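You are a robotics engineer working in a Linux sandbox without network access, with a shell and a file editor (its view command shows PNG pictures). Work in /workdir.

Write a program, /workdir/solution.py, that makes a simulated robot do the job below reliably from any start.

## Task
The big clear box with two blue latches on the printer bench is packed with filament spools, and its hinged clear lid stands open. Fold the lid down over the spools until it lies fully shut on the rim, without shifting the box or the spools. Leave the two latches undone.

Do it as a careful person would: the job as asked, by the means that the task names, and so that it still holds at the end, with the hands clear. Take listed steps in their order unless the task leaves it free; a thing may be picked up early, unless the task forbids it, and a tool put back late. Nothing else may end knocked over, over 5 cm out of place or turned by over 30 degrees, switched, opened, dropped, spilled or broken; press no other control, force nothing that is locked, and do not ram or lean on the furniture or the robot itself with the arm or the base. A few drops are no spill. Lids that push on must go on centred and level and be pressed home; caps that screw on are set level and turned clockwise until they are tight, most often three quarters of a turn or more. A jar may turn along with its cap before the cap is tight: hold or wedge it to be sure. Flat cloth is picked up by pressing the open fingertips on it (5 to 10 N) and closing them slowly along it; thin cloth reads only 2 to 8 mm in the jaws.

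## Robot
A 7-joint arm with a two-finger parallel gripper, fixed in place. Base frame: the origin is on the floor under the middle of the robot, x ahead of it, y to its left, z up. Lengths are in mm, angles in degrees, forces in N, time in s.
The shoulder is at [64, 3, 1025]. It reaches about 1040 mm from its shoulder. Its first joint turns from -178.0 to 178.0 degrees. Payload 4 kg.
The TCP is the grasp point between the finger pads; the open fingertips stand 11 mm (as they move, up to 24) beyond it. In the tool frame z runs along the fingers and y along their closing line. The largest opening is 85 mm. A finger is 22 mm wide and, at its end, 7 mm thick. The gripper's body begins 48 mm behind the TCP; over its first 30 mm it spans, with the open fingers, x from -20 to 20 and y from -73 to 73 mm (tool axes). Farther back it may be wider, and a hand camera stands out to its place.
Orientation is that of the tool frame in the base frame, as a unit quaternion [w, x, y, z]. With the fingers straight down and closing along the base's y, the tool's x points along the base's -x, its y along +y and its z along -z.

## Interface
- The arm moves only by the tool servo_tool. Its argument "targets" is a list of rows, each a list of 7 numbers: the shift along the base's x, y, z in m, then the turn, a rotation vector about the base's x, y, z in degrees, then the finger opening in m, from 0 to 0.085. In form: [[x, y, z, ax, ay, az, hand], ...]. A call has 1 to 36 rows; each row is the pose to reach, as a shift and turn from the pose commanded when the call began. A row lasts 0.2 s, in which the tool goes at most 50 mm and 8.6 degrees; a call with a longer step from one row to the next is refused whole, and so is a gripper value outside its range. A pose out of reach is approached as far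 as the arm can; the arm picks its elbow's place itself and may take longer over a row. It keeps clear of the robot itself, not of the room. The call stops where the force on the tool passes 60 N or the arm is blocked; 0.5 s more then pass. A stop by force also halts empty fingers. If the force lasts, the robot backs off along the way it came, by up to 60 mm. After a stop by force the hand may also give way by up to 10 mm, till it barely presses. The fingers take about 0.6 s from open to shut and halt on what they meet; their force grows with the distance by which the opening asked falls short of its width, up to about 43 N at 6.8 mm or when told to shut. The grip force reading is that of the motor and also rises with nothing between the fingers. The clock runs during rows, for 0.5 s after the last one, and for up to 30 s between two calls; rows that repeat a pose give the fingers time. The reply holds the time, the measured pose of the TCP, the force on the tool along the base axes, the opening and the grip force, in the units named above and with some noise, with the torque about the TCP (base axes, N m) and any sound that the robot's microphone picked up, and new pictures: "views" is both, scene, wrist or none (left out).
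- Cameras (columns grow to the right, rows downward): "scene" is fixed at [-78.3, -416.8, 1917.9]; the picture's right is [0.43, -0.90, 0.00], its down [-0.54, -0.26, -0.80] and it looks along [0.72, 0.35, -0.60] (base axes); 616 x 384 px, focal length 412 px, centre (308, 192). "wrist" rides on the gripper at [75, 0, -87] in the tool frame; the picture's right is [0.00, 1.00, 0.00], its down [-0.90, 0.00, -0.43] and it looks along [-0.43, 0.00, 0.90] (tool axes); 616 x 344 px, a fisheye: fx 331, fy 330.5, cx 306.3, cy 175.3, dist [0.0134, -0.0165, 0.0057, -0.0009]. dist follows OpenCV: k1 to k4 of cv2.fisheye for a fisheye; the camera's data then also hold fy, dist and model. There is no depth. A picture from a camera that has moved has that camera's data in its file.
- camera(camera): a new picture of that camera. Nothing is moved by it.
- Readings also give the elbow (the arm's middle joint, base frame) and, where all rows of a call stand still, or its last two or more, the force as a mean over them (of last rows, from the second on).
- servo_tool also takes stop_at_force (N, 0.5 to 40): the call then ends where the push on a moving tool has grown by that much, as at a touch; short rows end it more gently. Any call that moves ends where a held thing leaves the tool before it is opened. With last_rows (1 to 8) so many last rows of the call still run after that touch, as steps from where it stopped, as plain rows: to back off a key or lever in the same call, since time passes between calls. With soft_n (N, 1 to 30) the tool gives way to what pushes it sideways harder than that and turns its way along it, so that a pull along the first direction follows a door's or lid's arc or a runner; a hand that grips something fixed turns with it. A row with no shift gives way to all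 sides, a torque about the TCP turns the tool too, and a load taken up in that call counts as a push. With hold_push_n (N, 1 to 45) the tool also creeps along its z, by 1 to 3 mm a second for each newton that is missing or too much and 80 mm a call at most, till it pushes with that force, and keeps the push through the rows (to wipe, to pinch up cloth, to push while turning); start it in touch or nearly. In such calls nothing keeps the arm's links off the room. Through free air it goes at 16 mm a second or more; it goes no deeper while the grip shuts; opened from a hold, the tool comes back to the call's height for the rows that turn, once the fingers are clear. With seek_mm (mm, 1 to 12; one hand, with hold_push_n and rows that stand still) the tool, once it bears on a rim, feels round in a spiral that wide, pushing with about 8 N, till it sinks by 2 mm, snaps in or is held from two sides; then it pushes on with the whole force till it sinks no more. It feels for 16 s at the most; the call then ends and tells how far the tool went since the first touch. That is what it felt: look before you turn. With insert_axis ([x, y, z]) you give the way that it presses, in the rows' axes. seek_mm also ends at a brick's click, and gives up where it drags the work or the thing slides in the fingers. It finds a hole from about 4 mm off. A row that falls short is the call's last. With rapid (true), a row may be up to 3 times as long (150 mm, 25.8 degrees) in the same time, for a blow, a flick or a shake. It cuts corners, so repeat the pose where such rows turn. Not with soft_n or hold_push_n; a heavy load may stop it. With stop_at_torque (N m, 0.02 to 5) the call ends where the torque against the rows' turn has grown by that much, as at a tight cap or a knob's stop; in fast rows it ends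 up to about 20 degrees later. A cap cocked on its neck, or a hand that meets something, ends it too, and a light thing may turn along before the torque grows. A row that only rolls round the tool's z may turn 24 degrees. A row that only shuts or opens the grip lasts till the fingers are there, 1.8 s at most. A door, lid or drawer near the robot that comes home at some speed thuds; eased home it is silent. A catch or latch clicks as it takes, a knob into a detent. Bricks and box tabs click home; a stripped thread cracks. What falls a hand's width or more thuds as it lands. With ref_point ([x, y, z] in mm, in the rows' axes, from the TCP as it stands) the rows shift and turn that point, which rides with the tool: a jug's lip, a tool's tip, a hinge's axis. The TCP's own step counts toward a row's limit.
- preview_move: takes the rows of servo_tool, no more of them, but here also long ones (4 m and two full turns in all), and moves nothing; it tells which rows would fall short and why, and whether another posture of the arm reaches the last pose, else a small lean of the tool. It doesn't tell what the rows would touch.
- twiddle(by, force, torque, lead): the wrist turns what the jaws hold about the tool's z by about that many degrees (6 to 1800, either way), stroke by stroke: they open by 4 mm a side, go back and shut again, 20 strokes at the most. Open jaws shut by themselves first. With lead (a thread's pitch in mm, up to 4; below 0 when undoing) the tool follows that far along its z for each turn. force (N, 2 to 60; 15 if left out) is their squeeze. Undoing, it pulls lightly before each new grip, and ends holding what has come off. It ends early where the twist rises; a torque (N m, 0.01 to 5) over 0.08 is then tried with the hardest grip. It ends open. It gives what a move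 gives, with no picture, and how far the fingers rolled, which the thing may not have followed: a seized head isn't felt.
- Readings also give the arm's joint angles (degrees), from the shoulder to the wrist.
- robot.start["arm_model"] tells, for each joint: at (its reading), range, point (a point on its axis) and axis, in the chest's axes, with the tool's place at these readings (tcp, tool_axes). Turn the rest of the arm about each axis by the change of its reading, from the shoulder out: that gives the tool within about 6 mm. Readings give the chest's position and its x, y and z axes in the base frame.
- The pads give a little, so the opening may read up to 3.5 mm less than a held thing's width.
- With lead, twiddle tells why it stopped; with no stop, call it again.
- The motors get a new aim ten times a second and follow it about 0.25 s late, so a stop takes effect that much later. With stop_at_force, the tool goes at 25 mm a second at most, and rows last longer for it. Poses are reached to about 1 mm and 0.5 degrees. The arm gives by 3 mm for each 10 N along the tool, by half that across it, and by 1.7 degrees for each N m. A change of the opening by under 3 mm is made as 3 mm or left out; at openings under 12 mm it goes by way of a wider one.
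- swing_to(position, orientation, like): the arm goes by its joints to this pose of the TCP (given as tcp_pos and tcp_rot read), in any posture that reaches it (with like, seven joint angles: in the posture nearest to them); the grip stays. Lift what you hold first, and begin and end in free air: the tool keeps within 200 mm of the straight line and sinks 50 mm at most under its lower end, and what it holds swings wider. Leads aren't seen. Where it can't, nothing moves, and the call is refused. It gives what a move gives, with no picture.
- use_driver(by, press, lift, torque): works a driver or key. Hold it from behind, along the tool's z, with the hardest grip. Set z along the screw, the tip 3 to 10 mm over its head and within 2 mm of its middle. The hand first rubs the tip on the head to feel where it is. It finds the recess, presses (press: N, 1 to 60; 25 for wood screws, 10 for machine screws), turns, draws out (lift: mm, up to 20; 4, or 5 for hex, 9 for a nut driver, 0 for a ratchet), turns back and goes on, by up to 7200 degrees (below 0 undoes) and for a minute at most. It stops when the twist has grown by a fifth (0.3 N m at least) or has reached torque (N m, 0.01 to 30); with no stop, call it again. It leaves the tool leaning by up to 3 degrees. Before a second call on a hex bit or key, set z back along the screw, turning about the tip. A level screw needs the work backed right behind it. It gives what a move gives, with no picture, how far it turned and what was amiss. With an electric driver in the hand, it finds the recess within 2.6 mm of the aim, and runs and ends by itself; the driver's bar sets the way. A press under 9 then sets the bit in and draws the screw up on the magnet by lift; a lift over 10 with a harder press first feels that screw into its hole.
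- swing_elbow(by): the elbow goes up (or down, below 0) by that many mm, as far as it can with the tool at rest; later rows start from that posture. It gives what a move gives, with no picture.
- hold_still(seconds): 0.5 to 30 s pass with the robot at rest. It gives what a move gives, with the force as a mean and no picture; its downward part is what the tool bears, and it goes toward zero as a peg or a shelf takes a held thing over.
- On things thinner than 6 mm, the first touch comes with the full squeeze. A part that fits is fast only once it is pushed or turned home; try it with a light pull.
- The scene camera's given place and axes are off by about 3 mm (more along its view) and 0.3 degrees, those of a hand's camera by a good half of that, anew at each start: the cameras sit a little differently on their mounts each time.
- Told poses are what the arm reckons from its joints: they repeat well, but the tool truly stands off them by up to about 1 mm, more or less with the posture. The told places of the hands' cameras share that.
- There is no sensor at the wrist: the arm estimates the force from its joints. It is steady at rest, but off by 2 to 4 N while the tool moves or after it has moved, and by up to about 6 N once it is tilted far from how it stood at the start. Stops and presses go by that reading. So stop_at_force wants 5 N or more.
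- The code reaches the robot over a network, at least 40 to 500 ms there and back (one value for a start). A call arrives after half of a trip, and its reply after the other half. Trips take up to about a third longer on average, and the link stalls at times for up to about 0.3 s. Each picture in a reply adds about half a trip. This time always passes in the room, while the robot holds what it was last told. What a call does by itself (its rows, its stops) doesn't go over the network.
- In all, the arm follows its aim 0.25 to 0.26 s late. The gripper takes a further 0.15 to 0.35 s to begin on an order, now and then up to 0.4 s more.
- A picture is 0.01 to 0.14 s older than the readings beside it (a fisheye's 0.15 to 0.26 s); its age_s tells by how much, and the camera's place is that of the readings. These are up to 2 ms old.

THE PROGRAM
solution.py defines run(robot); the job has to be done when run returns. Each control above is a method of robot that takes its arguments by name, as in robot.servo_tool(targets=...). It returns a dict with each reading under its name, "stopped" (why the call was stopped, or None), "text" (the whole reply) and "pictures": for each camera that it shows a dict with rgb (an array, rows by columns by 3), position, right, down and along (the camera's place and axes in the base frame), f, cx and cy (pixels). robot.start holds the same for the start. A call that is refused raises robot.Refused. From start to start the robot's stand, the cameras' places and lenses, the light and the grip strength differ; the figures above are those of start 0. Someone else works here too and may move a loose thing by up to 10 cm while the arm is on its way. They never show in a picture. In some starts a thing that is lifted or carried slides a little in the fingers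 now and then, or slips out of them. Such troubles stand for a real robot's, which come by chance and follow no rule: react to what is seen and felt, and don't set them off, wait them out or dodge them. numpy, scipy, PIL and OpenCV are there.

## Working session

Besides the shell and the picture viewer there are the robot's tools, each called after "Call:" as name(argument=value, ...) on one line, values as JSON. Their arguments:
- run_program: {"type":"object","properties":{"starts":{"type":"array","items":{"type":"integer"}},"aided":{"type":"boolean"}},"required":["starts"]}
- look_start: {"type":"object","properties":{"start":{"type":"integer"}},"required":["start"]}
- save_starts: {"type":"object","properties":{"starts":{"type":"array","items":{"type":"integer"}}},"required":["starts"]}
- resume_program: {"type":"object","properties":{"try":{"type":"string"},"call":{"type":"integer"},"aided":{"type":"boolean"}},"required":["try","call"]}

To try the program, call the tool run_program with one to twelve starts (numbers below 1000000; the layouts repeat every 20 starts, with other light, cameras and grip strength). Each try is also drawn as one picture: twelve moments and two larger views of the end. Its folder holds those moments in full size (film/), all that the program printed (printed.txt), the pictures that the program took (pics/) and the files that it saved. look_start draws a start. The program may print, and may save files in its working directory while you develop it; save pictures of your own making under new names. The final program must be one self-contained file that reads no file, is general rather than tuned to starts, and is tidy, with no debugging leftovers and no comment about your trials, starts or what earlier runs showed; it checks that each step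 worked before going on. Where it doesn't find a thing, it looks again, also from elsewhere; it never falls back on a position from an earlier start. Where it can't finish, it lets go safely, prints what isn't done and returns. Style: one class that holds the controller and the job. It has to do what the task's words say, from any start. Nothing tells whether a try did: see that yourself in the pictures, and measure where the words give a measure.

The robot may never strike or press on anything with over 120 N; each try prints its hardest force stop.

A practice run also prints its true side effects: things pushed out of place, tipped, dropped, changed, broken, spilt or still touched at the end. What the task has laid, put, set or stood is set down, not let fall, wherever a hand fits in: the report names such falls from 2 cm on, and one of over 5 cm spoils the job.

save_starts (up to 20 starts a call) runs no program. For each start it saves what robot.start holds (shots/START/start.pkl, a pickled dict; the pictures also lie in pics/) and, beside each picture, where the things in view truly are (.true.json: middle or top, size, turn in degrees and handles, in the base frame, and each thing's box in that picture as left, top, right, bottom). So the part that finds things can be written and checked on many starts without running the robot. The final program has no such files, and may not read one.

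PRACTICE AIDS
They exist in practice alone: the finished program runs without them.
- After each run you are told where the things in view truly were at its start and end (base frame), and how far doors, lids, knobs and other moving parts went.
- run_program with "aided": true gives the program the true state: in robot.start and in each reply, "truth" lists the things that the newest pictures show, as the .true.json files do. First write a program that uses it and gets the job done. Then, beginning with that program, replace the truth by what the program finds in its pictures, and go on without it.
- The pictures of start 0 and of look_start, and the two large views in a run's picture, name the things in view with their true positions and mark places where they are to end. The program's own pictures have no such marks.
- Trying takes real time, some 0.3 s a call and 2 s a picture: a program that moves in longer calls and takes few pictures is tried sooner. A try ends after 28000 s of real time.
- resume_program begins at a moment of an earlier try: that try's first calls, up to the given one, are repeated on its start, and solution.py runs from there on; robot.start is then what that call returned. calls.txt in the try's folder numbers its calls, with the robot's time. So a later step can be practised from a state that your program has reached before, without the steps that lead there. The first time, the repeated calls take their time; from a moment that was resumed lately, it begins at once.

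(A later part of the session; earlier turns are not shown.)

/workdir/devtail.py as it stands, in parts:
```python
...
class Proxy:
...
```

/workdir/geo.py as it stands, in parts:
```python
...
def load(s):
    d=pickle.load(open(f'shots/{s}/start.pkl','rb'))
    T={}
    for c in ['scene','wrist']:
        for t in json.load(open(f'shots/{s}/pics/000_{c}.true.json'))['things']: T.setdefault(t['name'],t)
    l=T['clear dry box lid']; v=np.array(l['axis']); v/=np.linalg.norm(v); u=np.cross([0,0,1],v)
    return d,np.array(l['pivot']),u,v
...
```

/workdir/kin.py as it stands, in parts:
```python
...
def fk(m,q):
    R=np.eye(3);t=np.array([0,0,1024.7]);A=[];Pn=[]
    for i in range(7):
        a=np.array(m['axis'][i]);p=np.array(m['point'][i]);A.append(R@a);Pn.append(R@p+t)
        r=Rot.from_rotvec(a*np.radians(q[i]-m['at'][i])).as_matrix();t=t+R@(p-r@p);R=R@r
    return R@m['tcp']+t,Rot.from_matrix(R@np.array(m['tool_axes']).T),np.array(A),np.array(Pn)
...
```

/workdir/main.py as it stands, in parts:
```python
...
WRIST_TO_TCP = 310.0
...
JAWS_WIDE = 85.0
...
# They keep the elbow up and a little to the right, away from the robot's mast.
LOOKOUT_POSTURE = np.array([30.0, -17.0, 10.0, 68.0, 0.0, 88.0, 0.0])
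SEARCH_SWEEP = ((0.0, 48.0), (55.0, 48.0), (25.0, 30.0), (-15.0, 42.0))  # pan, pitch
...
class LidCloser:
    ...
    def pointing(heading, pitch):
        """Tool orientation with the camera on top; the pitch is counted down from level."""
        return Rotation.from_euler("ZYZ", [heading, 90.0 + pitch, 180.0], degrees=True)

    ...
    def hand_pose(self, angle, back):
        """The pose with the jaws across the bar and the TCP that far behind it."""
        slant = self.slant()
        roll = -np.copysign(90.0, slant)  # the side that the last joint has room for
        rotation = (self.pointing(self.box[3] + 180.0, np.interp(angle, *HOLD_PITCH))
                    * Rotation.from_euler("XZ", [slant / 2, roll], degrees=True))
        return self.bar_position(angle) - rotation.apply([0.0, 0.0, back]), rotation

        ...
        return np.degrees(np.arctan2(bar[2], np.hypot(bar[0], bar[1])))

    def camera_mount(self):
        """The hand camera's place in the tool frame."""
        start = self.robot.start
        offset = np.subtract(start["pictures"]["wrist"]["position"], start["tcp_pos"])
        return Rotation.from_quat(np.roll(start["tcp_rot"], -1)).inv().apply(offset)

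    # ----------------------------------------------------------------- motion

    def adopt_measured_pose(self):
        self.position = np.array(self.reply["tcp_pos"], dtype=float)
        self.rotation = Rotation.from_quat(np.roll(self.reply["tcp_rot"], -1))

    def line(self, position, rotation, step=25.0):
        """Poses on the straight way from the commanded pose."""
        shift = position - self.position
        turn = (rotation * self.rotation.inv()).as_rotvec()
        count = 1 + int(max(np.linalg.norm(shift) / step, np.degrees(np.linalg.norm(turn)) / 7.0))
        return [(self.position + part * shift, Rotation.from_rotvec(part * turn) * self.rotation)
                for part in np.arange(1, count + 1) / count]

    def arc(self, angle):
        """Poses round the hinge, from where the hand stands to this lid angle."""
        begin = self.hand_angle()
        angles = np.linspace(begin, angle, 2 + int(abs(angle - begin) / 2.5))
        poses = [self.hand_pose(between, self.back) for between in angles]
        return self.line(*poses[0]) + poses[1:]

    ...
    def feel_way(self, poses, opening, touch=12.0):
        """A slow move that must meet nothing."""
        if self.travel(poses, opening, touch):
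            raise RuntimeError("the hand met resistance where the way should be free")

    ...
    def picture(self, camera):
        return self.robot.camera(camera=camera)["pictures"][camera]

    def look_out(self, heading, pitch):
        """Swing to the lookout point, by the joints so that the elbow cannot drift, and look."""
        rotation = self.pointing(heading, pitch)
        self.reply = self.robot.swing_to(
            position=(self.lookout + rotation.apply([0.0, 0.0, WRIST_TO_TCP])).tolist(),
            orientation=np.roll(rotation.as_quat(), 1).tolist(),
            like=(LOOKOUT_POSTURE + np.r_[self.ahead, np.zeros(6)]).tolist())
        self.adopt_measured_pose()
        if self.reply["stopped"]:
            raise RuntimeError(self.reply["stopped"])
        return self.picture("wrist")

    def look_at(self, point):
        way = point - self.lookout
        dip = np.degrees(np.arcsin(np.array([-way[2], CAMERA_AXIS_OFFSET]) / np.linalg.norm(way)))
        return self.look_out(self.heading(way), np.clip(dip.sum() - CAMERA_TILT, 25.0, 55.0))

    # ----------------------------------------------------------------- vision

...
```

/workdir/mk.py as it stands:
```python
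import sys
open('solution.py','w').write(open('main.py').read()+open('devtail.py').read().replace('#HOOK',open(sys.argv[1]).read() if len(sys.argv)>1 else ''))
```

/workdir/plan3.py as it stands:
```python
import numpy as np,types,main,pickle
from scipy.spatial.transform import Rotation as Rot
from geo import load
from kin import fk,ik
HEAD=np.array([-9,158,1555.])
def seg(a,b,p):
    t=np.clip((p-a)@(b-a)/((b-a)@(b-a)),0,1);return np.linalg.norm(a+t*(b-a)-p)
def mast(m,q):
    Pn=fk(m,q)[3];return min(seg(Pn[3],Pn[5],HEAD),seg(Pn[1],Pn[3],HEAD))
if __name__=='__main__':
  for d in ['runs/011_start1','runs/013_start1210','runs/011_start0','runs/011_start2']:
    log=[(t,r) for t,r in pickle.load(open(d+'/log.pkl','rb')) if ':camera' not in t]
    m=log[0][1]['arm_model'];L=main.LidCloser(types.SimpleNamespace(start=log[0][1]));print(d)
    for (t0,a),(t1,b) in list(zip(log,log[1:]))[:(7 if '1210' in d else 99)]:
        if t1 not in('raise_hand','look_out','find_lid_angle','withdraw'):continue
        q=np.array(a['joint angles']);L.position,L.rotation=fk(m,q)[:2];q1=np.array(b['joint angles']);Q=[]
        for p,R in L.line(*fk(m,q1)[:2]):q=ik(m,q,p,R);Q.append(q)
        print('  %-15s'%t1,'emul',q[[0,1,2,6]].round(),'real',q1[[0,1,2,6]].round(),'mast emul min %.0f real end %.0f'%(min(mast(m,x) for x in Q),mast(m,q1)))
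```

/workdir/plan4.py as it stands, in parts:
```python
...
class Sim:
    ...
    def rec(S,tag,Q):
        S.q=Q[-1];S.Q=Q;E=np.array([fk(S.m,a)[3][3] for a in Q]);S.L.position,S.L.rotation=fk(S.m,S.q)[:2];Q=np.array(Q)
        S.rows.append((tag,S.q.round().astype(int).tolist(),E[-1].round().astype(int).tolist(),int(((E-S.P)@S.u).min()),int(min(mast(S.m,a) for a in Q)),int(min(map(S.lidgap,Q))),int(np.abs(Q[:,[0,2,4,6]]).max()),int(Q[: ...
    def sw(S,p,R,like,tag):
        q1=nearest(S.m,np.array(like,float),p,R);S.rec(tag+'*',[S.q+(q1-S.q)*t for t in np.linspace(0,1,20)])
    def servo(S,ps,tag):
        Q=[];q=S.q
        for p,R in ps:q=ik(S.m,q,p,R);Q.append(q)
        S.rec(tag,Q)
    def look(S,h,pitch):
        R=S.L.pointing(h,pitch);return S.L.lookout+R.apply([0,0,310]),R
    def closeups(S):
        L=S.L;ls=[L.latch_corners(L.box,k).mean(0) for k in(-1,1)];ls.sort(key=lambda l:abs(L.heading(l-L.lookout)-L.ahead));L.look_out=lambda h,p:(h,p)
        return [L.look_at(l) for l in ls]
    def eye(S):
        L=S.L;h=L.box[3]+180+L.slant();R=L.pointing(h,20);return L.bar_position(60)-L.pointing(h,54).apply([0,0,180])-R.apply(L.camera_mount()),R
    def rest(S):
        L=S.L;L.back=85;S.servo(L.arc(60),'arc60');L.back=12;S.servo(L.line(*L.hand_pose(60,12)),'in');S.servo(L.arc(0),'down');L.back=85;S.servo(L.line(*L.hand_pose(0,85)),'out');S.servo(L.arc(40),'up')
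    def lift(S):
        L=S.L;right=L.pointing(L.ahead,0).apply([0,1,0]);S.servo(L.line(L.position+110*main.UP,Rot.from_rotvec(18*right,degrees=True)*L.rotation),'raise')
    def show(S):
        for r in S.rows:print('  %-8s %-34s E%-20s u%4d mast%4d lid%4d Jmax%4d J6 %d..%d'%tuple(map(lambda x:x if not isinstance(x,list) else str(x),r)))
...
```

View /workdir/runs/020_start2063/film.png

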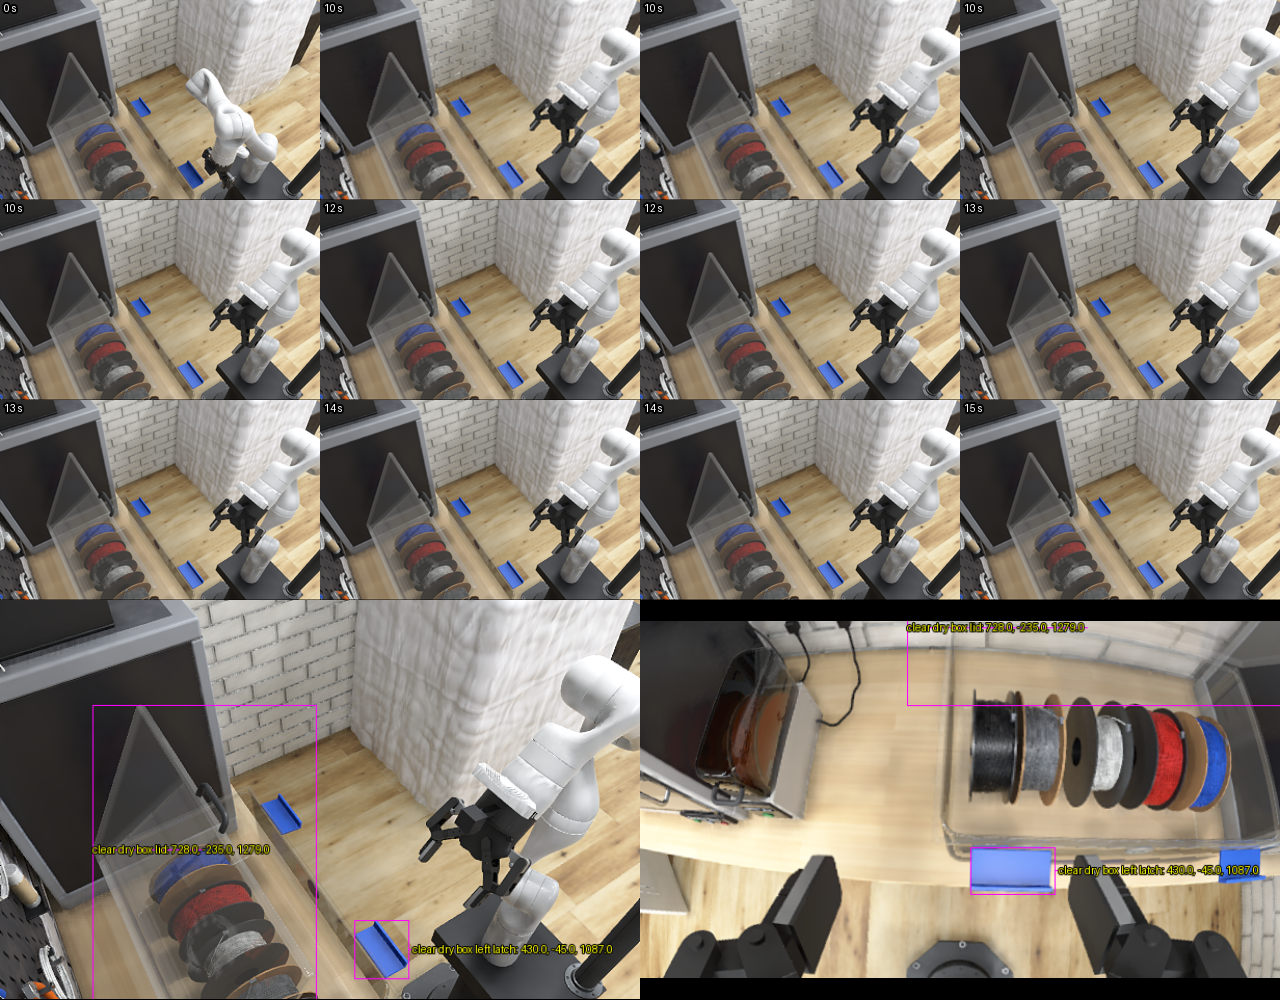

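```bash
cd /workdir && python3 - <<'E'
s=open('main.py').read()
old=s[s.index('    def look_out(self'):s.index('    def look_at(self')]
new='''    def look_out(self, heading, pitch):
        """Look from the lookout point. A swing by the joints keeps the elbow from drifting."""
        rotation = self.pointing(heading, pitch)
        position = self.lookout + rotation.apply([0.0, 0.0, WRIST_TO_TCP])
        try:
            self.reply = self.robot.swing_to(
                position=position.tolist(), orientation=np.roll(rotation.as_quat(), 1).tolist(),
                like=self.lookout_posture(position, rotation).tolist())
        except self.robot.Refused as refusal:
            print(f"The swing was refused ({refusal}), so the hand goes straight there.")
            self.feel_way(self.line(position, rotation), JAWS_WIDE)
        else:
            self.adopt_measured_pose()
            if self.reply["stopped"]:
                raise RuntimeError(self.reply["stopped"])
        return self.picture("wrist")

'''
s=s.replace(old,new)
anchor='''    # ----------------------------------------------------------------- motion
'''
add='''    def tool_pose(self, joints):
        """Where the arm's model puts the tool at these joint angles."""
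        model = self.robot.start["arm_model"]
        position = np.array(model["tcp"])
        rotation = Rotation.from_matrix(np.transpose(model["tool_axes"]))
        turns = np.multiply(model["axis"], (joints - model["at"])[:, None])
        for point, vector in zip(model["point"][::-1], turns[::-1]):
            turn = Rotation.from_rotvec(vector, degrees=True)
            position, rotation = point + turn.apply(position - point), turn * rotation
        return position + self.robot.start["chest position"], rotation

    def lookout_posture(self, position, rotation):
        """Joint angles that reach this pose with the elbow where it is for looking round."""
        usual = LOOKOUT_POSTURE + np.r_[self.ahead, np.zeros(6)]

        def misses(joints):
            place, attitude = self.tool_pose(joints)
            return np.r_[place - position, (attitude * rotation.inv()).as_rotvec(degrees=True),
                         joints[0] - usual[0]]

        return least_squares(misses, usual).x

'''
s=s.replace(anchor,add+anchor)
s=s.replace("LOOKOUT_POSTURE = np.array([30.0,","LOOKOUT_POSTURE = np.array([25.0,")
open('main.py','w').write(s)
E
cat plan4.py; cat > plan7.py <<'E'
from plan4 import *
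import main,time
for s in range(3):
    S=Sim(s);L=S.L;S.lift();print('stand',s,'ahead',round(L.ahead,1))
    views=[(L.ahead+a,b) for a,b in main.SEARCH_SWEEP]+sorted(S.closeups())
    views+=[(h+d,p+e) for h,p in sorted(S.closeups()) for d,e in ((-15,5),(15,-8))]
    for c in views:
        t=time.process_time();q=L.lookout_posture(*S.look(*c));t=time.process_time()-t
        p,R=fk(S.m,q)[:2]
        print('  ',np.round(c),q.round(),'err %.2f'%np.linalg.norm(p-S.look(*c)[0]),'mast %.0f'%mast(S.m,q),'t %.2f'%t)
    S.rows=[]
    c=sorted(S.closeups())[-1]
    S.sw(*S.look(*c),L.lookout_posture(*S.look(*c)),'close')
    S.servo(L.line(*S.eye()),'eye');S.servo(L.line(*L.hand_pose(57,85)),'entry');S.rest();S.show()
E
python3 plan7.py
```

```text
import numpy as np,types,main,sys
from scipy.spatial.transform import Rotation as Rot
from geo import load
from kin import fk,ik
from plan3 import mast
def nearest(m,like,p,R):
    q=np.array(like,float)
    for _ in range(50):
        x,Rx,A,Pn=fk(m,q);J=np.vstack([np.cross(A,x-Pn).T/1000,A.T]);e=np.r_[(p-x)/1000,(R*Rx.inv()).as_rotvec()]
        Ji=J.T@np.linalg.inv(J@J.T+1e-4*np.eye(6));q=q+0.5*np.degrees(Ji@e)+0.2*(np.eye(7)-Ji@J)@(like-q)
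    return ik(m,q,p,R)
class Sim:
    def __init__(S,s):
        d,S.P,S.u,S.v=load(s);S.m=d['arm_model'];S.L=L=main.LidCloser(types.SimpleNamespace(start=d))
        L.box=np.r_[S.P,np.degrees(np.arctan2(S.u[1],S.u[0]))];L.side_roll=-90*np.sign(L.slant());S.q=np.array(S.m['at']);S.rows=[]
    def lidgap(S,q,shift=0):
        x,Rx,A,Pn=fk(S.m,q)
        pts=x+Rx.apply([[11,50,11],[11,-50,11],[-11,50,11],[-11,-50,11],[-20,73,-50],[-20,-73,-50],[105,45,-87],[105,-45,-87],[45,0,-150],[-45,0,-150]])-S.P-shift
        U,V,Z=pts@S.u,pts@S.v,pts[:,2];t=np.clip(U*.5+Z*.866,0,np.where(np.abs(V)<50,385,360));return np.hypot(np.hypot(U-t*.5,Z-t*.866),np.maximum(np.abs(V)-290,0)).min()
    def rec(S,tag,Q):
        S.q=Q[-1];S.Q=Q;E=np.array([fk(S.m,a)[3][3] for a in Q]);S.L.position,S.L.rotation=fk(S.m,S.q)[:2];Q=np.array(Q)
        S.rows.append((tag,S.q.round().astype(int).tolist(),E[-1].round().astype(int).tolist(),int(((E-S.P)@S.u).min()),int(min(mast(S.m,a) for a in Q)),int(min(map(S.lidgap,Q))),int(np.abs(Q[:,[0,2,4,6]]).max()),int(Q[:,5].min()),int(Q[:,5].max())))
    def sw(S,p,R,like,tag):
        q1=nearest(S.m,np.array(like,float),p,R);S.rec(tag+'*',[S.q+(q1-S.q)*t for t in np.linspace(0,1,20)])
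    def servo(S,ps,tag):
        Q=[];q=S.q
        for p,R in ps:q=ik(S.m,q,p,R);Q.append(q)
        S.rec(tag,Q)
    def look(S,h,pitch):
        R=S.L.pointing(h,pitch);return S.L.lookout+R.apply([0,0,310]),R
    def closeups(S):
        L=S.L;ls=[L.latch_corners(L.box,k).mean(0) for k in(-1,1)];ls.sort(key=lambda l:abs(L.heading(l-L.lookout)-L.ahead));L.look_out=lambda h,p:(h,p)
        return [L.look_at(l) for l in ls]
    def eye(S):
        L=S.L;h=L.box[3]+180+L.slant();R=L.pointing(h,20);return L.bar_position(60)-L.pointing(h,54).apply([0,0,180])-R.apply(L.camera_mount()),R
    def rest(S):
        L=S.L;L.back=85;S.servo(L.arc(60),'arc60');L.back=12;S.servo(L.line(*L.hand_pose(60,12)),'in');S.servo(L.arc(0),'down');L.back=85;S.servo(L.line(*L.hand_pose(0,85)),'out');S.servo(L.arc(40),'up')
    def lift(S):
        L=S.L;right=L.pointing(L.ahead,0).apply([0,1,0]);S.servo(L.line(L.position+110*main.UP,Rot.from_rotvec(18*right,degrees=True)*L.rotation),'raise')
    def show(S):
        for r in S.rows:print('  %-8s %-34s E%-20s u%4d mast%4d lid%4d Jmax%4d J6 %d..%d'%tuple(map(lambda x:x if not isinstance(x,list) else str(x),r)))
if __name__=='__main__':
  for s in range(3):
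    for off in (10,25,40,55):
        S=Sim(s);L=S.L;S.lift();like=[L.ahead+off,-17,off*.4,68,0,88,0]
        S.sw(*S.look(L.ahead,48),like,'look0')
        S.sw(*S.look(L.ahead+55,48),like,'look55')
        for c in S.closeups():S.sw(*S.look(*c),like,'close')
        S.servo(L.line(*S.eye()),'eye');S.servo(L.line(*L.hand_pose(57,85)),'entry');S.rest();S.sw(*S.look(L.ahead,48),like,'home')
        print(s,off,'u',min(r[3] for r in S.rows[2:]),'mast',min(r[4] for r in S.rows),'Jmax',max(r[6] for r in S.rows[2:]),'J6min',min(r[7] for r in S.rows))
        if off in(25,40):S.show()
stand 0 ahead 2.7
   [ 3. 48.] [ 28. -17.  11.  68.  12.  87. -10.] err 0.10 mast 203 t 0.01
   [58. 48.] [ 28. -17.  10.  68. -23.  95.  32.] err 0.10 mast 203 t 0.01
   [28. 30.] [ 28. -17.  10.  68.  -8.  70.  10.] err 0.10 mast 203 t 0.01
   [-12.  42.] [ 28. -17.  11.  68.  24.  85. -21.] err 0.10 mast 203 t 0.01
   [-61.  34.] [ 28. -17.  11.  68.  59. 101. -50.] err 0.10 mast 203 t 0.01
   [-13.  55.] [ 28. -17.  11.  68.  19.  97. -21.] err 0.10 mast 203 t 0.01
   [-76.  39.] [ 28. -17.  11.  68.  62. 114. -59.] err 0.10 mast 203 t 0.01
   [-46.  26.] [ 28. -17.  11.  68.  56.  86. -43.] err 0.10 mast 203 t 0.01
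   [-28.  60.] [ 28. -17.  11.  68.  24. 105. -33.] err 0.10 mast 203 t 0.01
   [ 2. 47.] [ 28. -17.  11.  68.  13.  86. -10.] err 0.10 mast 203 t 0.01
  close*   [28, -17, 10, 68, 19, 97, -21]     E[-45, -61, 1427]     u 613 mast 203 lid 239 Jmax 120 J6 96..117
  eye      [36, 0, 69, 59, -22, 54, 20]       E[69, -5, 1445]       u 748 mast 209 lid  58 Jmax  69 J6 53..93
  entry    [30, -6, 65, 62, -25, 61, -58]     E[34, -26, 1444]      u 750 mast 211 lid  60 Jmax  69 J6 54..60
  arc60    [30, 1, 76, 57, -38, 66, -53]      E[78, -1, 1445]       u 739 mast 212 lid  82 Jmax  75 J6 60..66
  in       [16, 13, 76, 57, -58, 68, -46]     E[162, 19, 1433]      u 656 mast 220 lid  40 Jmax  78 J6 67..67
  down     [29, -31, 60, 128, -2, 14, -51]    E[-123, -113, 1387]   u 656 mast 211 lid  22 Jmax  81 J6 14..67
  out      [13, -38, 47, 125, -1, 28, -53]    E[-187, -67, 1359]    u 963 mast 338 lid 296 Jmax  54 J6 18..27
  up       [17, -23, 41, 86, -8, 49, -62]     E[-92, -54, 1413]     u 910 mast 266 lid 144 Jmax  62 J6 27..48
stand 1 ahead 14.9
   [15. 48.] [ 40. -18.  11.  68.  12.  88.  -9.] err 0.14 mast 205 t 0.01
   [70. 48.] [ 40. -18.  11.  68. -23.  95.  32.] err 0.14 mast 205 t 0.01
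   [40. 30.] [ 40. -18.  11.  68.  -8.  70.  11.] err 0.14 mast 205 t 0.01
   [-0. 42.] [ 40. -18.  11.  68.  24.  85. -20.] err 0.14 mast 205 t 0.01
   [15. 55.] [ 40. -18.  11.  68.  11.  95.  -9.] err 0.14 mast 205 t 0.01
   [37. 33.] [ 40. -18.  11.  68.  -5.  73.   8.] err 0.14 mast 205 t 0.01
   [-0. 60.] [ 40. -18.  11.  68.  18. 102. -21.] err 0.14 mast 205 t 0.01
   [30. 47.] [ 40. -18.  11.  68.   2.  86.   3.] err 0.14 mast 205 t 0.01
   [22. 38.] [ 40. -18.  11.  68.   8.  78.  -4.] err 0.14 mast 205 t 0.01
   [52. 25.] [ 40. -18.  11.  68. -20.  69.  21.] err 0.14 mast 205 t 0.01
  close*   [40, -18, 11, 68, -5, 73, 8]       E[-35, -87, 1426]     u 478 mast 179 lid 121 Jmax 161 J6 73..88
  eye      [15, -3, -16, 62, 44, 66, -40]     E[36, -12, 1445]      u 533 mast 170 lid  52 Jmax  44 J6 62..70
  entry    [29, 6, -26, 55, 69, 93, 24]       E[102, 16, 1443]      u 507 mast 180 lid  56 Jmax  68 J6 68..93
  arc60    [27, 7, -25, 52, 68, 92, 27]       E[107, 17, 1443]      u 504 mast 186 lid  79 Jmax  68 J6 92..93
  in       [19, 8, -22, 56, 62, 81, 26]       E[117, 13, 1441]      u 494 mast 201 lid  39 Jmax  65 J6 80..88
  down     [37, 13, -33, 108, 68, 84, -39]    E[139, 52, 1435]      u 494 mast 190 lid  20 Jmax  68 J6 80..89
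  out      [45, 12, -36, 102, 63, 95, -38]    E[126, 56, 1437]      u 510 mast 202 lid 295 Jmax  66 J6 87..94
  up       [37, 5, -31, 71, 71, 100, 5]       E[90, 15, 1444]       u 514 mast 166 lid 141 Jmax  71 J6 94..102
stand 2 ahead -12.4
   [-12.  48.] [ 13. -18.  12.  68.  12.  88.  -9.] err 0.17 mast 202 t 0.01
   [43. 48.] [ 13. -18.  12.  68. -23.  95.  33.] err 0.17 mast 202 t 0.01
   [13. 30.] [ 13. -18.  12.  68.  -8.  70.  12.] err 0.17 mast 202 t 0.01
   [-27.  42.] [ 13. -18.  12.  68.  24.  84. -20.] err 0.17 mast 202 t 0.01
   [ 0. 37.] [ 13. -18.  12.  68.   3.  76.   1.] err 0.17 mast 202 t 0.01
   [55. 48.] [ 13. -18.  12.  68. -30. 100.  41.] err 0.17 mast 202 t 0.01
   [-15.  42.] [ 13. -18.  12.  68.  14.  82. -10.] err 0.17 mast 202 t 0.01
   [15. 29.] [ 13. -18.  12.  68. -11.  70.  14.] err 0.17 mast 202 t 0.01
   [40. 53.] [ 13. -18.  12.  68. -19.  98.  31.] err 0.17 mast 202 t 0.01
   [70. 40.] [ 13. -18.  12.  68. -44. 102.  49.] err 0.17 mast 202 t 0.01
  close*   [13, -18, 12, 68, -30, 100, 41]    E[-62, -33, 1426]     u 748 mast 201 lid 265 Jmax 164 J6 88..99
  eye      [14, 4, 1, 55, -22, 54, 20]        E[91, 2, 1444]        u 751 mast 196 lid  58 Jmax  40 J6 53..96
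  entry    [9, 2, 8, 58, -37, 64, -53]        E[75, -3, 1445]       u 752 mast 212 lid  60 Jmax  52 J6 54..63
  arc60    [10, 5, 7, 53, -35, 65, -56]       E[95, 1, 1444]        u 750 mast 212 lid  82 Jmax  55 J6 63..64
  in       [14, 11, 6, 52, -32, 58, -57]      E[138, 14, 1438]      u 710 mast 223 lid  40 Jmax  57 J6 58..62
  down     [7, -6, 20, 125, -73, 41, 15]      E[20, -11, 1444]      u 710 mast 203 lid  22 Jmax  73 J6 41..58
  out      [3, -15, 23, 123, -60, 50, 5]      E[-44, -11, 1432]     u 828 mast 205 lid 296 Jmax  68 J6 43..50
  up       [2, -10, 10, 83, -48, 61, -34]     E[-11, -8, 1439]      u 831 mast 201 lid 144 Jmax  59 J6 50..60
```

```bash
cd /workdir && cat > plan8.py <<'E'
from plan4 import *
import main
for off in (20,25,30,35,40,45):
  main.LOOKOUT_POSTURE[0]=off
  out=[]
  for s in range(3):
    S=Sim(s);L=S.L;S.lift()
    def go(c,tag):
        q1=L.lookout_posture(*S.look(*c));S.rec(tag,[S.q+(q1-S.q)*t for t in np.linspace(0,1,30)])
    go((L.ahead,48),'l0')
    for c in sorted(S.closeups()):go(c,'close')
    S.servo(L.line(*S.eye()),'eye');S.servo(L.line(*L.hand_pose(57,85)),'entry')
    L.back=85;S.servo(L.arc(60),'arc60');L.back=12;S.servo(L.line(*L.hand_pose(60,12)),'in');S.servo(L.arc(0),'down');L.back=85;S.servo(L.line(*L.hand_pose(0,85)),'out');S.servo(L.arc(20),'up')
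    out.append('first swing mast %d | u %d mast %d J6min %d'%(S.rows[1][4],min(r[3] for r in S.rows[1:]),min(r[4] for r in S.rows[2:]),min(r[7] for r in S.rows)))
  print(off,' || '.join(out))
E
python3 plan8.py
```

```text
20 first swing mast 197 | u 613 mast 197 J6min 14 || first swing mast 179 | u 478 mast 166 J6min 62 || first swing mast 195 | u 713 mast 192 J6min 41
25 first swing mast 203 | u 613 mast 203 J6min 14 || first swing mast 179 | u 478 mast 170 J6min 62 || first swing mast 202 | u 710 mast 196 J6min 41
30 first swing mast 208 | u 613 mast 179 J6min 53 || first swing mast 179 | u 478 mast 173 J6min 63 || first swing mast 204 | u 708 mast 201 J6min 40
35 first swing mast 213 | u 613 mast 213 J6min 14 || first swing mast 178 | u 478 mast 172 J6min 63 || first swing mast 205 | u 705 mast 204 J6min 39
40 first swing mast 219 | u 613 mast 219 J6min 14 || first swing mast 177 | u 478 mast 170 J6min 64 || first swing mast 206 | u 702 mast 206 J6min 38
45 first swing mast 224 | u 613 mast 224 J6min 14 || first swing mast 176 | u 478 mast 168 J6min 65 || first swing mast 206 | u 698 mast 207 J6min 36
```

```bash
cd /workdir && python3 mk.py && python3 -c "import solution"
```

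```text
(no output)
```

Call:
run_program(starts=[2063,2189,1210,2])

```text
start 2063: the program ran to its end; ended at 76 s after 22 calls; force stops 0; side effects: none; picture: runs/021_start2063/film.png
truly, at the start (base frame, mm): clear dry box lid middle [728.0, -235.0, 1279.0], turned to 60.0 degrees (shut 0.0, open 88.0); clear dry box left latch middle [430.0, -45.0, 1087.0], turned to 100.0 degrees (shut 0.0, open 100.0); filament spool middle [660.0, -25.0, 968.0], turned -136.0 degrees; filament spool middle [660.0, -100.0, 968.0], turned -136.0 degrees; clear dry box middle [640.0, -235.0, 990.0], turned -90.0 degrees; filament spool middle [660.0, -215.0, 968.0], turned -136.0 degrees; clear dry box right latch middle [430.0, -425.0, 1087.0], turned to 100.0 degrees (shut 0.0, open 100.0)
truly, at the end (base frame, mm): clear dry box lid middle [639.0, -235.0, 1124.0], turned to -0.0 degrees (shut 0.0, open 88.0); clear dry box left latch middle [430.0, -45.0, 1087.0], turned to 100.0 degrees (shut 0.0, open 100.0); clear dry box right latch middle [430.0, -425.0, 1087.0], turned to 100.0 degrees (shut 0.0, open 100.0); clear dry box middle [640.0, -235.0, 990.0], turned -90.0 degrees; filament spool middle [660.0, -215.0, 968.0], turned -126.0 degrees; filament spool middle [660.0, -325.0, 968.0], turned -126.0 degrees; filament spool middle [660.0, -100.0, 968.0], turned -126.0 degrees
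truly, parts that move: clear dry box lid turns from 0 (shut) to 88 (open) degrees: 60 at the start, -0 to 60.1 on the way, -0 at the end; clear dry box left latch turns from 0 (shut) to 100 (open) degrees: 100 at the start, 100 to 100 on the way, 100 at the end; clear dry box right latch turns from 0 (shut) to 100 (open) degrees: 100 at the start, 100 to 100 on the way, 100 at the end
box ([818.6, -232.0, 1126.5, -179.8], [0.94, 0.9, 0.93, 0.93])
box ([819.2, -229.6, 1126.6, -179.5], [0.93, 0.97, 0.91])
handle [ 0.98 59.55]
handle [ 0.94 -0.08]
Done: the lid lies shut and the hand is clear.
press_home heard: click

start 2189: the program ran to its end; ended at 83 s after 22 calls; force stops 0; side effects: none; picture: runs/021_start2189/film.png
truly, at the start (base frame, mm): clear dry box lid middle [728.0, -235.0, 1279.0], turned to 60.0 degrees (shut 0.0, open 88.0); clear dry box left latch middle [430.0, -45.0, 1087.0], turned to 100.0 degrees (shut 0.0, open 100.0); filament spool middle [660.0, -25.0, 968.0], turned -136.0 degrees; filament spool middle [660.0, -100.0, 968.0], turned -136.0 degrees; clear dry box middle [640.0, -235.0, 990.0], turned -90.0 degrees; filament spool middle [660.0, -215.0, 968.0], turned -136.0 degrees; clear dry box right latch middle [430.0, -425.0, 1087.0], turned to 100.0 degrees (shut 0.0, open 100.0)
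truly, at the end (base frame, mm): clear dry box lid middle [639.0, -235.0, 1124.0], turned to -0.0 degrees (shut 0.0, open 88.0); clear dry box left latch middle [430.0, -45.0, 1087.0], turned to 100.0 degrees (shut 0.0, open 100.0); clear dry box right latch middle [430.0, -425.0, 1087.0], turned to 100.0 degrees (shut 0.0, open 100.0); clear dry box middle [640.0, -235.0, 990.0], turned -90.0 degrees; filament spool middle [660.0, -215.0, 969.0], turned -177.0 degrees; filament spool middle [660.0, -325.0, 969.0], turned -177.0 degrees; filament spool middle [660.0, -100.0, 969.0], turned -177.0 degrees
truly, parts that move: clear dry box lid turns from 0 (shut) to 88 (open) degrees: 60 at the start, -0 to 60.3 on the way, -0 at the end; clear dry box left latch turns from 0 (shut) to 100 (open) degrees: 100 at the start, 100 to 100 on the way, 100 at the end; clear dry box right latch turns from 0 (shut) to 100 (open) degrees: 100 at the start, 100 to 100 on the way, 100 at the end
box ([820.4, -234.1, 1125.7, 179.9], [0.94, 0.92, 0.88, 0.87])
box ([820.2, -238.8, 1121.9, 180.0], [0.91, 0.97, 0.91])
handle [ 0.99 60.23]
handle [ 0.93 -0.3 ]
Done: the lid lies shut and the hand is clear.
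press_home heard: click

start 1210: the program ran to its end; ended at 77 s after 22 calls; force stops 0; side effects: none; picture: runs/021_start1210/film.png
truly, at the start (base frame, mm): clear dry box lid middle [667.0, -9.0, 1279.0], turned to 60.0 degrees (shut 0.0, open 88.0); clear dry box right latch middle [322.0, 67.0, 1087.0], turned to 100.0 degrees (shut 0.0, open 100.0); clear dry box middle [605.0, 53.0, 990.0], turned -135.0 degrees; filament spool middle [555.0, -25.0, 968.0], turned 179.0 degrees; filament spool middle [633.0, 53.0, 968.0], turned 179.0 degrees; clear dry box left latch middle [590.0, 336.0, 1087.0], turned to 100.0 degrees (shut 0.0, open 100.0); filament spool middle [477.0, -103.0, 968.0], turned 179.0 degrees; filament spool middle [714.0, 134.0, 968.0], turned 179.0 degrees; filament spool middle [767.0, 187.0, 968.0], turned 179.0 degrees; tied cable coil middle [813.0, -162.0, 1208.0], turned -135.0 degrees
truly, at the end (base frame, mm): clear dry box lid middle [604.0, 54.0, 1124.0], turned to -0.0 degrees (shut 0.0, open 88.0); clear dry box right latch middle [322.0, 67.0, 1087.0], turned to 100.0 degrees (shut 0.0, open 100.0); clear dry box left latch middle [590.0, 336.0, 1087.0], turned to 100.0 degrees (shut 0.0, open 100.0); clear dry box middle [605.0, 53.0, 990.0], turned -135.0 degrees; filament spool middle [633.0, 53.0, 968.0], turned -171.0 degrees; filament spool middle [555.0, -25.0, 968.0], turned -171.0 degrees
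truly, parts that move: clear dry box lid turns from 0 (shut) to 88 (open) degrees: 60 at the start, -0 to 60.3 on the way, -0 at the end; clear dry box right latch turns from 0 (shut) to 100 (open) degrees: 100 at the start, 100 to 100 on the way, 100 at the end; clear dry box left latch turns from 0 (shut) to 100 (open) degrees: 100 at the start, 100 to 100 on the way, 100 at the end
box ([730.5, -70.8, 1124.6, 134.8], [0.96, 0.9, 0.64])
box ([728.4, -72.8, 1125.5, 134.8], [0.92, 0.95, 0.92])
handle [ 0.98 60.3 ]
handle [0.87 0.  ]
Done: the lid lies shut and the hand is clear.
press_home heard: click

start 2: the program ran to its end; ended at 80 s after 25 calls; force stops 0; side effects: none; picture: runs/021_start2/film.png
truly, at the start (base frame, mm): clear dry box lid middle [716.0, 313.0, 1279.0], turned to 60.0 degrees (shut 0.0, open 88.0); clear dry box right latch middle [640.0, -32.0, 1087.0], turned to 100.0 degrees (shut 0.0, open 100.0); clear dry box left latch middle [371.0, 237.0, 1087.0], turned to 100.0 degrees (shut 0.0, open 100.0); filament spool middle [732.0, 202.0, 968.0], turned -91.0 degrees; clear dry box middle [654.0, 251.0, 990.0], turned -45.0 degrees; filament spool middle [810.0, 124.0, 968.0], turned -91.0 degrees; filament spool middle [654.0, 279.0, 968.0], turned -91.0 degrees
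truly, at the end (base frame, mm): clear dry box lid middle [654.0, 251.0, 1124.0], turned to -0.0 degrees (shut 0.0, open 88.0); clear dry box left latch middle [371.0, 237.0, 1087.0], turned to 100.0 degrees (shut 0.0, open 100.0); clear dry box right latch middle [640.0, -32.0, 1087.0], turned to 100.0 degrees (shut 0.0, open 100.0); clear dry box middle [654.0, 251.0, 990.0], turned -45.0 degrees; filament spool middle [654.0, 279.0, 968.0], turned -81.0 degrees; filament spool middle [732.0, 202.0, 968.0], turned -81.0 degrees; filament spool middle [573.0, 361.0, 968.0], turned -81.0 degrees
truly, parts that move: clear dry box lid turns from 0 (shut) to 88 (open) degrees: 60 at the start, -0 to 60.2 on the way, -0 at the end; clear dry box right latch turns from 0 (shut) to 100 (open) degrees: 100 at the start, 100 to 100 on the way, 100 at the end; clear dry box left latch turns from 0 (shut) to 100 (open) degrees: 100 at the start, 100 to 100 on the way, 100 at the end
box None
box ([779.8, 380.6, 1125.8, -135.0], [0.92, 0.88, 0.97, 0.95, 0.92, 0.88])
box ([778.4, 381.9, 1125.6, -134.7], [0.94, 0.98, 0.92])
handle [ 0.99 59.85]
handle [0.94 0.15]
Done: the lid lies shut and the hand is clear.
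press_home heard: click
```

```bash
cd /workdir && python3 - <<'E'
import pickle, numpy as np
from plan3 import mast
for d in ['021_start2063','021_start2189','021_start1210','021_start2']:
    log=[(t,r) for t,r in pickle.load(open(f'runs/{d}/log.pkl','rb')) if 'joint angles' in r]
    m=log[0][1]['arm_model']
    print(d,'maxF',max(np.linalg.norm(r['force']) for t,r in log).round(1))
    for t,r in log[1:]:
        print('   %-20s'%t,np.round(r['joint angles']).astype(int).tolist(),'mast',round(mast(m,np.array(r['joint angles']))))
E
cat > hook4.py <<'E'
_get = Proxy.__getattr__
def _refusing(s, name):
    inner = _get(s, name)
    def call(**kw):
        if name == 'swing_to':
            s.__dict__['n'] = s.__dict__.get('n', 0) + 1
            if s.__dict__['n'] > 1: raise s.Refused('injected')
        return inner(**kw)
    return call
Proxy.__getattr__ = _refusing
E
python3 mk.py hook4.py && python3 -c "import solution"
```

```text
021_start2063 maxF 3.0
   raise_hand           [104, -33, 42, 85, 39, 106, 131] mast 320
   look_out:swing_to    [29, -17, 11, 68, 13, 87, -10] mast 205
   look_out:swing_to    [24, -17, 9, 68, 57, 100, -50] mast 199
   look_out:swing_to    [27, -17, 10, 68, 19, 96, -21] mast 203
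   find_lid_angle       [27, 1, 61, 58, -23, 55, 20] mast 211
   find_lid_angle       [25, -4, 63, 61, -29, 63, -56] mast 214
   take_handle          [23, 1, 68, 57, -38, 66, -53] mast 213
   take_handle          [12, 11, 67, 57, -53, 66, -47] mast 246
   set_jaws             [12, 11, 67, 57, -53, 66, -48] mast 246
   set_jaws             [12, 11, 67, 57, -53, 66, -48] mast 247
   lower_lid            [25, -29, 57, 125, -13, 18, -42] mast 318
   press_home           [29, -30, 62, 128, -13, 14, -40] mast 332
   set_jaws             [29, -30, 62, 128, -13, 14, -40] mast 332
   let_go               [11, -36, 48, 126, -11, 27, -42] mast 326
   confirm_shut         [9, -35, 46, 125, -11, 29, -43] mast 318
   withdraw             [5, -31, 38, 106, -13, 43, -51] mast 282
021_start2189 maxF 6.5
   raise_hand           [104, -32, 43, 84, 39, 107, 131] mast 319
   look_out:swing_to    [29, -17, 11, 68, 12, 87, -10] mast 205
   look_out:swing_to    [24, -17, 9, 68, 57, 100, -50] mast 199
   look_out:swing_to    [26, -17, 10, 68, 19, 96, -21] mast 201
   find_lid_angle       [26, 0, 61, 60, -24, 53, 21] mast 212
   find_lid_angle       [26, -5, 62, 63, -28, 60, -56] mast 215
   take_handle          [23, 2, 69, 58, -39, 66, -52] mast 214
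   take_handle          [13, 12, 70, 57, -55, 66, -46] mast 252
   set_jaws             [13, 12, 70, 57, -55, 66, -47] mast 251
   set_jaws             [13, 12, 70, 57, -55, 66, -46] mast 251
   lower_lid            [26, -30, 59, 126, -13, 16, -41] mast 323
   press_home           [30, -31, 63, 129, -13, 12, -39] mast 336
   set_jaws             [30, -30, 63, 128, -13, 13, -40] mast 331
   let_go               [11, -36, 49, 126, -11, 27, -42] mast 326
   confirm_shut         [10, -35, 48, 125, -11, 28, -42] mast 319
   withdraw             [6, -31, 39, 106, -12, 42, -50] mast 283
021_start1210 maxF 3.2
   raise_hand           [-13, 8, -33, 67, 6, 89, 162] mast 240
   look_out:swing_to    [40, -18, 11, 68, 12, 88, -9] mast 204
   look_out:swing_to    [40, -18, 11, 69, 11, 94, -8] mast 205
   look_out:swing_to    [39, -18, 11, 68, -5, 73, 9] mast 203
   find_lid_angle       [14, -4, -16, 63, 43, 65, -40] mast 179
   find_lid_angle       [28, 6, -27, 55, 69, 93, 23] mast 187
   take_handle          [26, 7, -26, 52, 68, 92, 27] mast 194
   take_handle          [18, 8, -22, 56, 62, 81, 27] mast 219
   set_jaws             [18, 8, -22, 56, 62, 81, 26] mast 219
   set_jaws             [18, 8, -22, 56, 62, 81, 26] mast 218
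   lower_lid            [38, 12, -32, 106, 67, 85, -36] mast 214
   press_home           [38, 14, -32, 108, 68, 84, -40] mast 217
   set_jaws             [38, 14, -32, 108, 68, 84, -40] mast 218
   let_go               [46, 13, -36, 103, 64, 95, -39] mast 203
   confirm_shut         [46, 12, -36, 102, 63, 95, -38] mast 202
   withdraw             [44, 8, -34, 85, 66, 102, -17] mast 177
021_start2 maxF 5.1
   raise_hand           [1, 5, 17, 68, -3, 88, -165] mast 226
   look_out:swing_to    [14, -18, 12, 68, 12, 88, -9] mast 203
   look_out:swing_to    [15, -18, 12, 69, -22, 95, 32] mast 205
   look_out:swing_to    [12, -18, 11, 68, 2, 76, 2] mast 201
   look_out:swing_to    [13, -18, 12, 68, -30, 100, 41] mast 203
   find_lid_angle       [15, 4, 2, 54, -22, 54, 19] mast 216
   find_lid_angle       [10, 2, 8, 58, -37, 64, -53] mast 213
   take_handle          [11, 5, 8, 53, -35, 65, -56] mast 219
   take_handle          [15, 11, 6, 52, -32, 58, -57] mast 237
   set_jaws             [15, 11, 6, 52, -32, 58, -57] mast 237
   set_jaws             [15, 11, 6, 52, -32, 58, -57] mast 235
   lower_lid            [8, -7, 19, 123, -70, 42, 10] mast 205
   press_home           [8, -5, 20, 126, -77, 41, 19] mast 205
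   set_jaws             [8, -5, 20, 126, -76, 42, 18] mast 205
   let_go               [3, -14, 23, 125, -62, 50, 8] mast 210
   confirm_shut         [2, -15, 22, 123, -59, 50, 4] mast 210
   withdraw             [0, -16, 16, 104, -51, 59, -18] mast 212
```

Call:
run_program(starts=[2063,1210,2])

```text
start 2063: the program ran to its end; ended at 90 s after 22 calls; force stops 0; side effects: none; picture: runs/022_start2063/film.png
truly, at the start (base frame, mm): clear dry box lid middle [728.0, -235.0, 1279.0], turned to 60.0 degrees (shut 0.0, open 88.0); clear dry box left latch middle [430.0, -45.0, 1087.0], turned to 100.0 degrees (shut 0.0, open 100.0); filament spool middle [660.0, -25.0, 968.0], turned -136.0 degrees; filament spool middle [660.0, -100.0, 968.0], turned -136.0 degrees; clear dry box middle [640.0, -235.0, 990.0], turned -90.0 degrees; filament spool middle [660.0, -215.0, 968.0], turned -136.0 degrees; clear dry box right latch middle [430.0, -425.0, 1087.0], turned to 100.0 degrees (shut 0.0, open 100.0)
truly, at the end (base frame, mm): clear dry box lid middle [639.0, -235.0, 1124.0], turned to -0.0 degrees (shut 0.0, open 88.0); clear dry box left latch middle [430.0, -45.0, 1087.0], turned to 100.0 degrees (shut 0.0, open 100.0); clear dry box right latch middle [430.0, -425.0, 1087.0], turned to 100.0 degrees (shut 0.0, open 100.0); clear dry box middle [640.0, -235.0, 990.0], turned -90.0 degrees; filament spool middle [660.0, -215.0, 968.0], turned -126.0 degrees; filament spool middle [660.0, -325.0, 968.0], turned -126.0 degrees; filament spool middle [660.0, -100.0, 968.0], turned -126.0 degrees
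truly, parts that move: clear dry box lid turns from 0 (shut) to 88 (open) degrees: 60 at the start, -0 to 60 on the way, -0 at the end; clear dry box left latch turns from 0 (shut) to 100 (open) degrees: 100 at the start, 100 to 100 on the way, 100 at the end; clear dry box right latch turns from 0 (shut) to 100 (open) degrees: 100 at the start, 100 to 100 on the way, 100 at the end
box ([818.6, -232.0, 1126.5, -179.8], [0.94, 0.9, 0.93, 0.93])
The swing was refused (injected), so the hand goes straight there.
The swing was refused (injected), so the hand goes straight there.
box ([819.4, -229.4, 1125.9, -179.5], [0.93, 0.97, 0.89])
handle [ 0.99 59.55]
handle [0.95 0.  ]
Done: the lid lies shut and the hand is clear.
call heard: click

start 1210: the program ran to its end; ended at 83 s after 22 calls; force stops 0; side effects: none; picture: runs/022_start1210/film.png
truly, at the start (base frame, mm): clear dry box lid middle [667.0, -9.0, 1279.0], turned to 60.0 degrees (shut 0.0, open 88.0); clear dry box right latch middle [322.0, 67.0, 1087.0], turned to 100.0 degrees (shut 0.0, open 100.0); clear dry box middle [605.0, 53.0, 990.0], turned -135.0 degrees; filament spool middle [555.0, -25.0, 968.0], turned 179.0 degrees; filament spool middle [633.0, 53.0, 968.0], turned 179.0 degrees; clear dry box left latch middle [590.0, 336.0, 1087.0], turned to 100.0 degrees (shut 0.0, open 100.0); filament spool middle [477.0, -103.0, 968.0], turned 179.0 degrees; filament spool middle [714.0, 134.0, 968.0], turned 179.0 degrees; filament spool middle [767.0, 187.0, 968.0], turned 179.0 degrees; tied cable coil middle [813.0, -162.0, 1208.0], turned -135.0 degrees
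truly, at the end (base frame, mm): clear dry box lid middle [604.0, 54.0, 1124.0], turned to -0.0 degrees (shut 0.0, open 88.0); clear dry box right latch middle [322.0, 67.0, 1087.0], turned to 100.0 degrees (shut 0.0, open 100.0); clear dry box left latch middle [590.0, 336.0, 1087.0], turned to 100.0 degrees (shut 0.0, open 100.0); clear dry box middle [605.0, 53.0, 990.0], turned -135.0 degrees; filament spool middle [633.0, 53.0, 968.0], turned -171.0 degrees; filament spool middle [555.0, -25.0, 968.0], turned -171.0 degrees
truly, parts that move: clear dry box lid turns from 0 (shut) to 88 (open) degrees: 60 at the start, -0 to 60.4 on the way, -0 at the end; clear dry box right latch turns from 0 (shut) to 100 (open) degrees: 100 at the start, 100 to 100 on the way, 100 at the end; clear dry box left latch turns from 0 (shut) to 100 (open) degrees: 100 at the start, 100 to 100 on the way, 100 at the end
box ([730.5, -70.8, 1124.6, 134.8], [0.96, 0.9, 0.64])
The swing was refused (injected), so the hand goes straight there.
The swing was refused (injected), so the hand goes straight there.
box ([728.3, -72.6, 1125.6, 134.8], [0.94, 0.95, 0.91])
handle [ 0.98 60.3 ]
handle [ 0.85 -0.08]
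Done: the lid lies shut and the hand is clear.
call heard: click

start 2: the program ran to its end; ended at 98 s after 25 calls; force stops 0; side effects: none; picture: runs/022_start2/film.png
truly, at the start (base frame, mm): clear dry box lid middle [716.0, 313.0, 1279.0], turned to 60.0 degrees (shut 0.0, open 88.0); clear dry box right latch middle [640.0, -32.0, 1087.0], turned to 100.0 degrees (shut 0.0, open 100.0); clear dry box left latch middle [371.0, 237.0, 1087.0], turned to 100.0 degrees (shut 0.0, open 100.0); filament spool middle [732.0, 202.0, 968.0], turned -91.0 degrees; clear dry box middle [654.0, 251.0, 990.0], turned -45.0 degrees; filament spool middle [810.0, 124.0, 968.0], turned -91.0 degrees; filament spool middle [654.0, 279.0, 968.0], turned -91.0 degrees
truly, at the end (base frame, mm): clear dry box lid middle [654.0, 251.0, 1124.0], turned to -0.0 degrees (shut 0.0, open 88.0); clear dry box left latch middle [371.0, 237.0, 1087.0], turned to 100.0 degrees (shut 0.0, open 100.0); clear dry box right latch middle [640.0, -32.0, 1087.0], turned to 100.0 degrees (shut 0.0, open 100.0); clear dry box middle [654.0, 251.0, 990.0], turned -45.0 degrees; filament spool middle [654.0, 279.0, 968.0], turned -81.0 degrees; filament spool middle [732.0, 202.0, 968.0], turned -81.0 degrees; filament spool middle [573.0, 361.0, 968.0], turned -81.0 degrees
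truly, parts that move: clear dry box lid turns from 0 (shut) to 88 (open) degrees: 60 at the start, -0 to 60.1 on the way, -0 at the end; clear dry box right latch turns from 0 (shut) to 100 (open) degrees: 100 at the start, 100 to 100 on the way, 100 at the end; clear dry box left latch turns from 0 (shut) to 100 (open) degrees: 100 at the start, 100 to 100 on the way, 100 at the end
box None
The swing was refused (injected), so the hand goes straight there.
box ([779.6, 380.4, 1125.5, -135.0], [0.9, 0.89, 0.98, 0.95, 0.92, 0.89])
The swing was refused (injected), so the hand goes straight there.
The swing was refused (injected), so the hand goes straight there.
box ([778.2, 381.8, 1125.8, -134.8], [0.95, 0.98, 0.92])
handle [ 0.99 59.92]
handle [0.95 0.08]
Done: the lid lies shut and the hand is clear.
call heard: click
```

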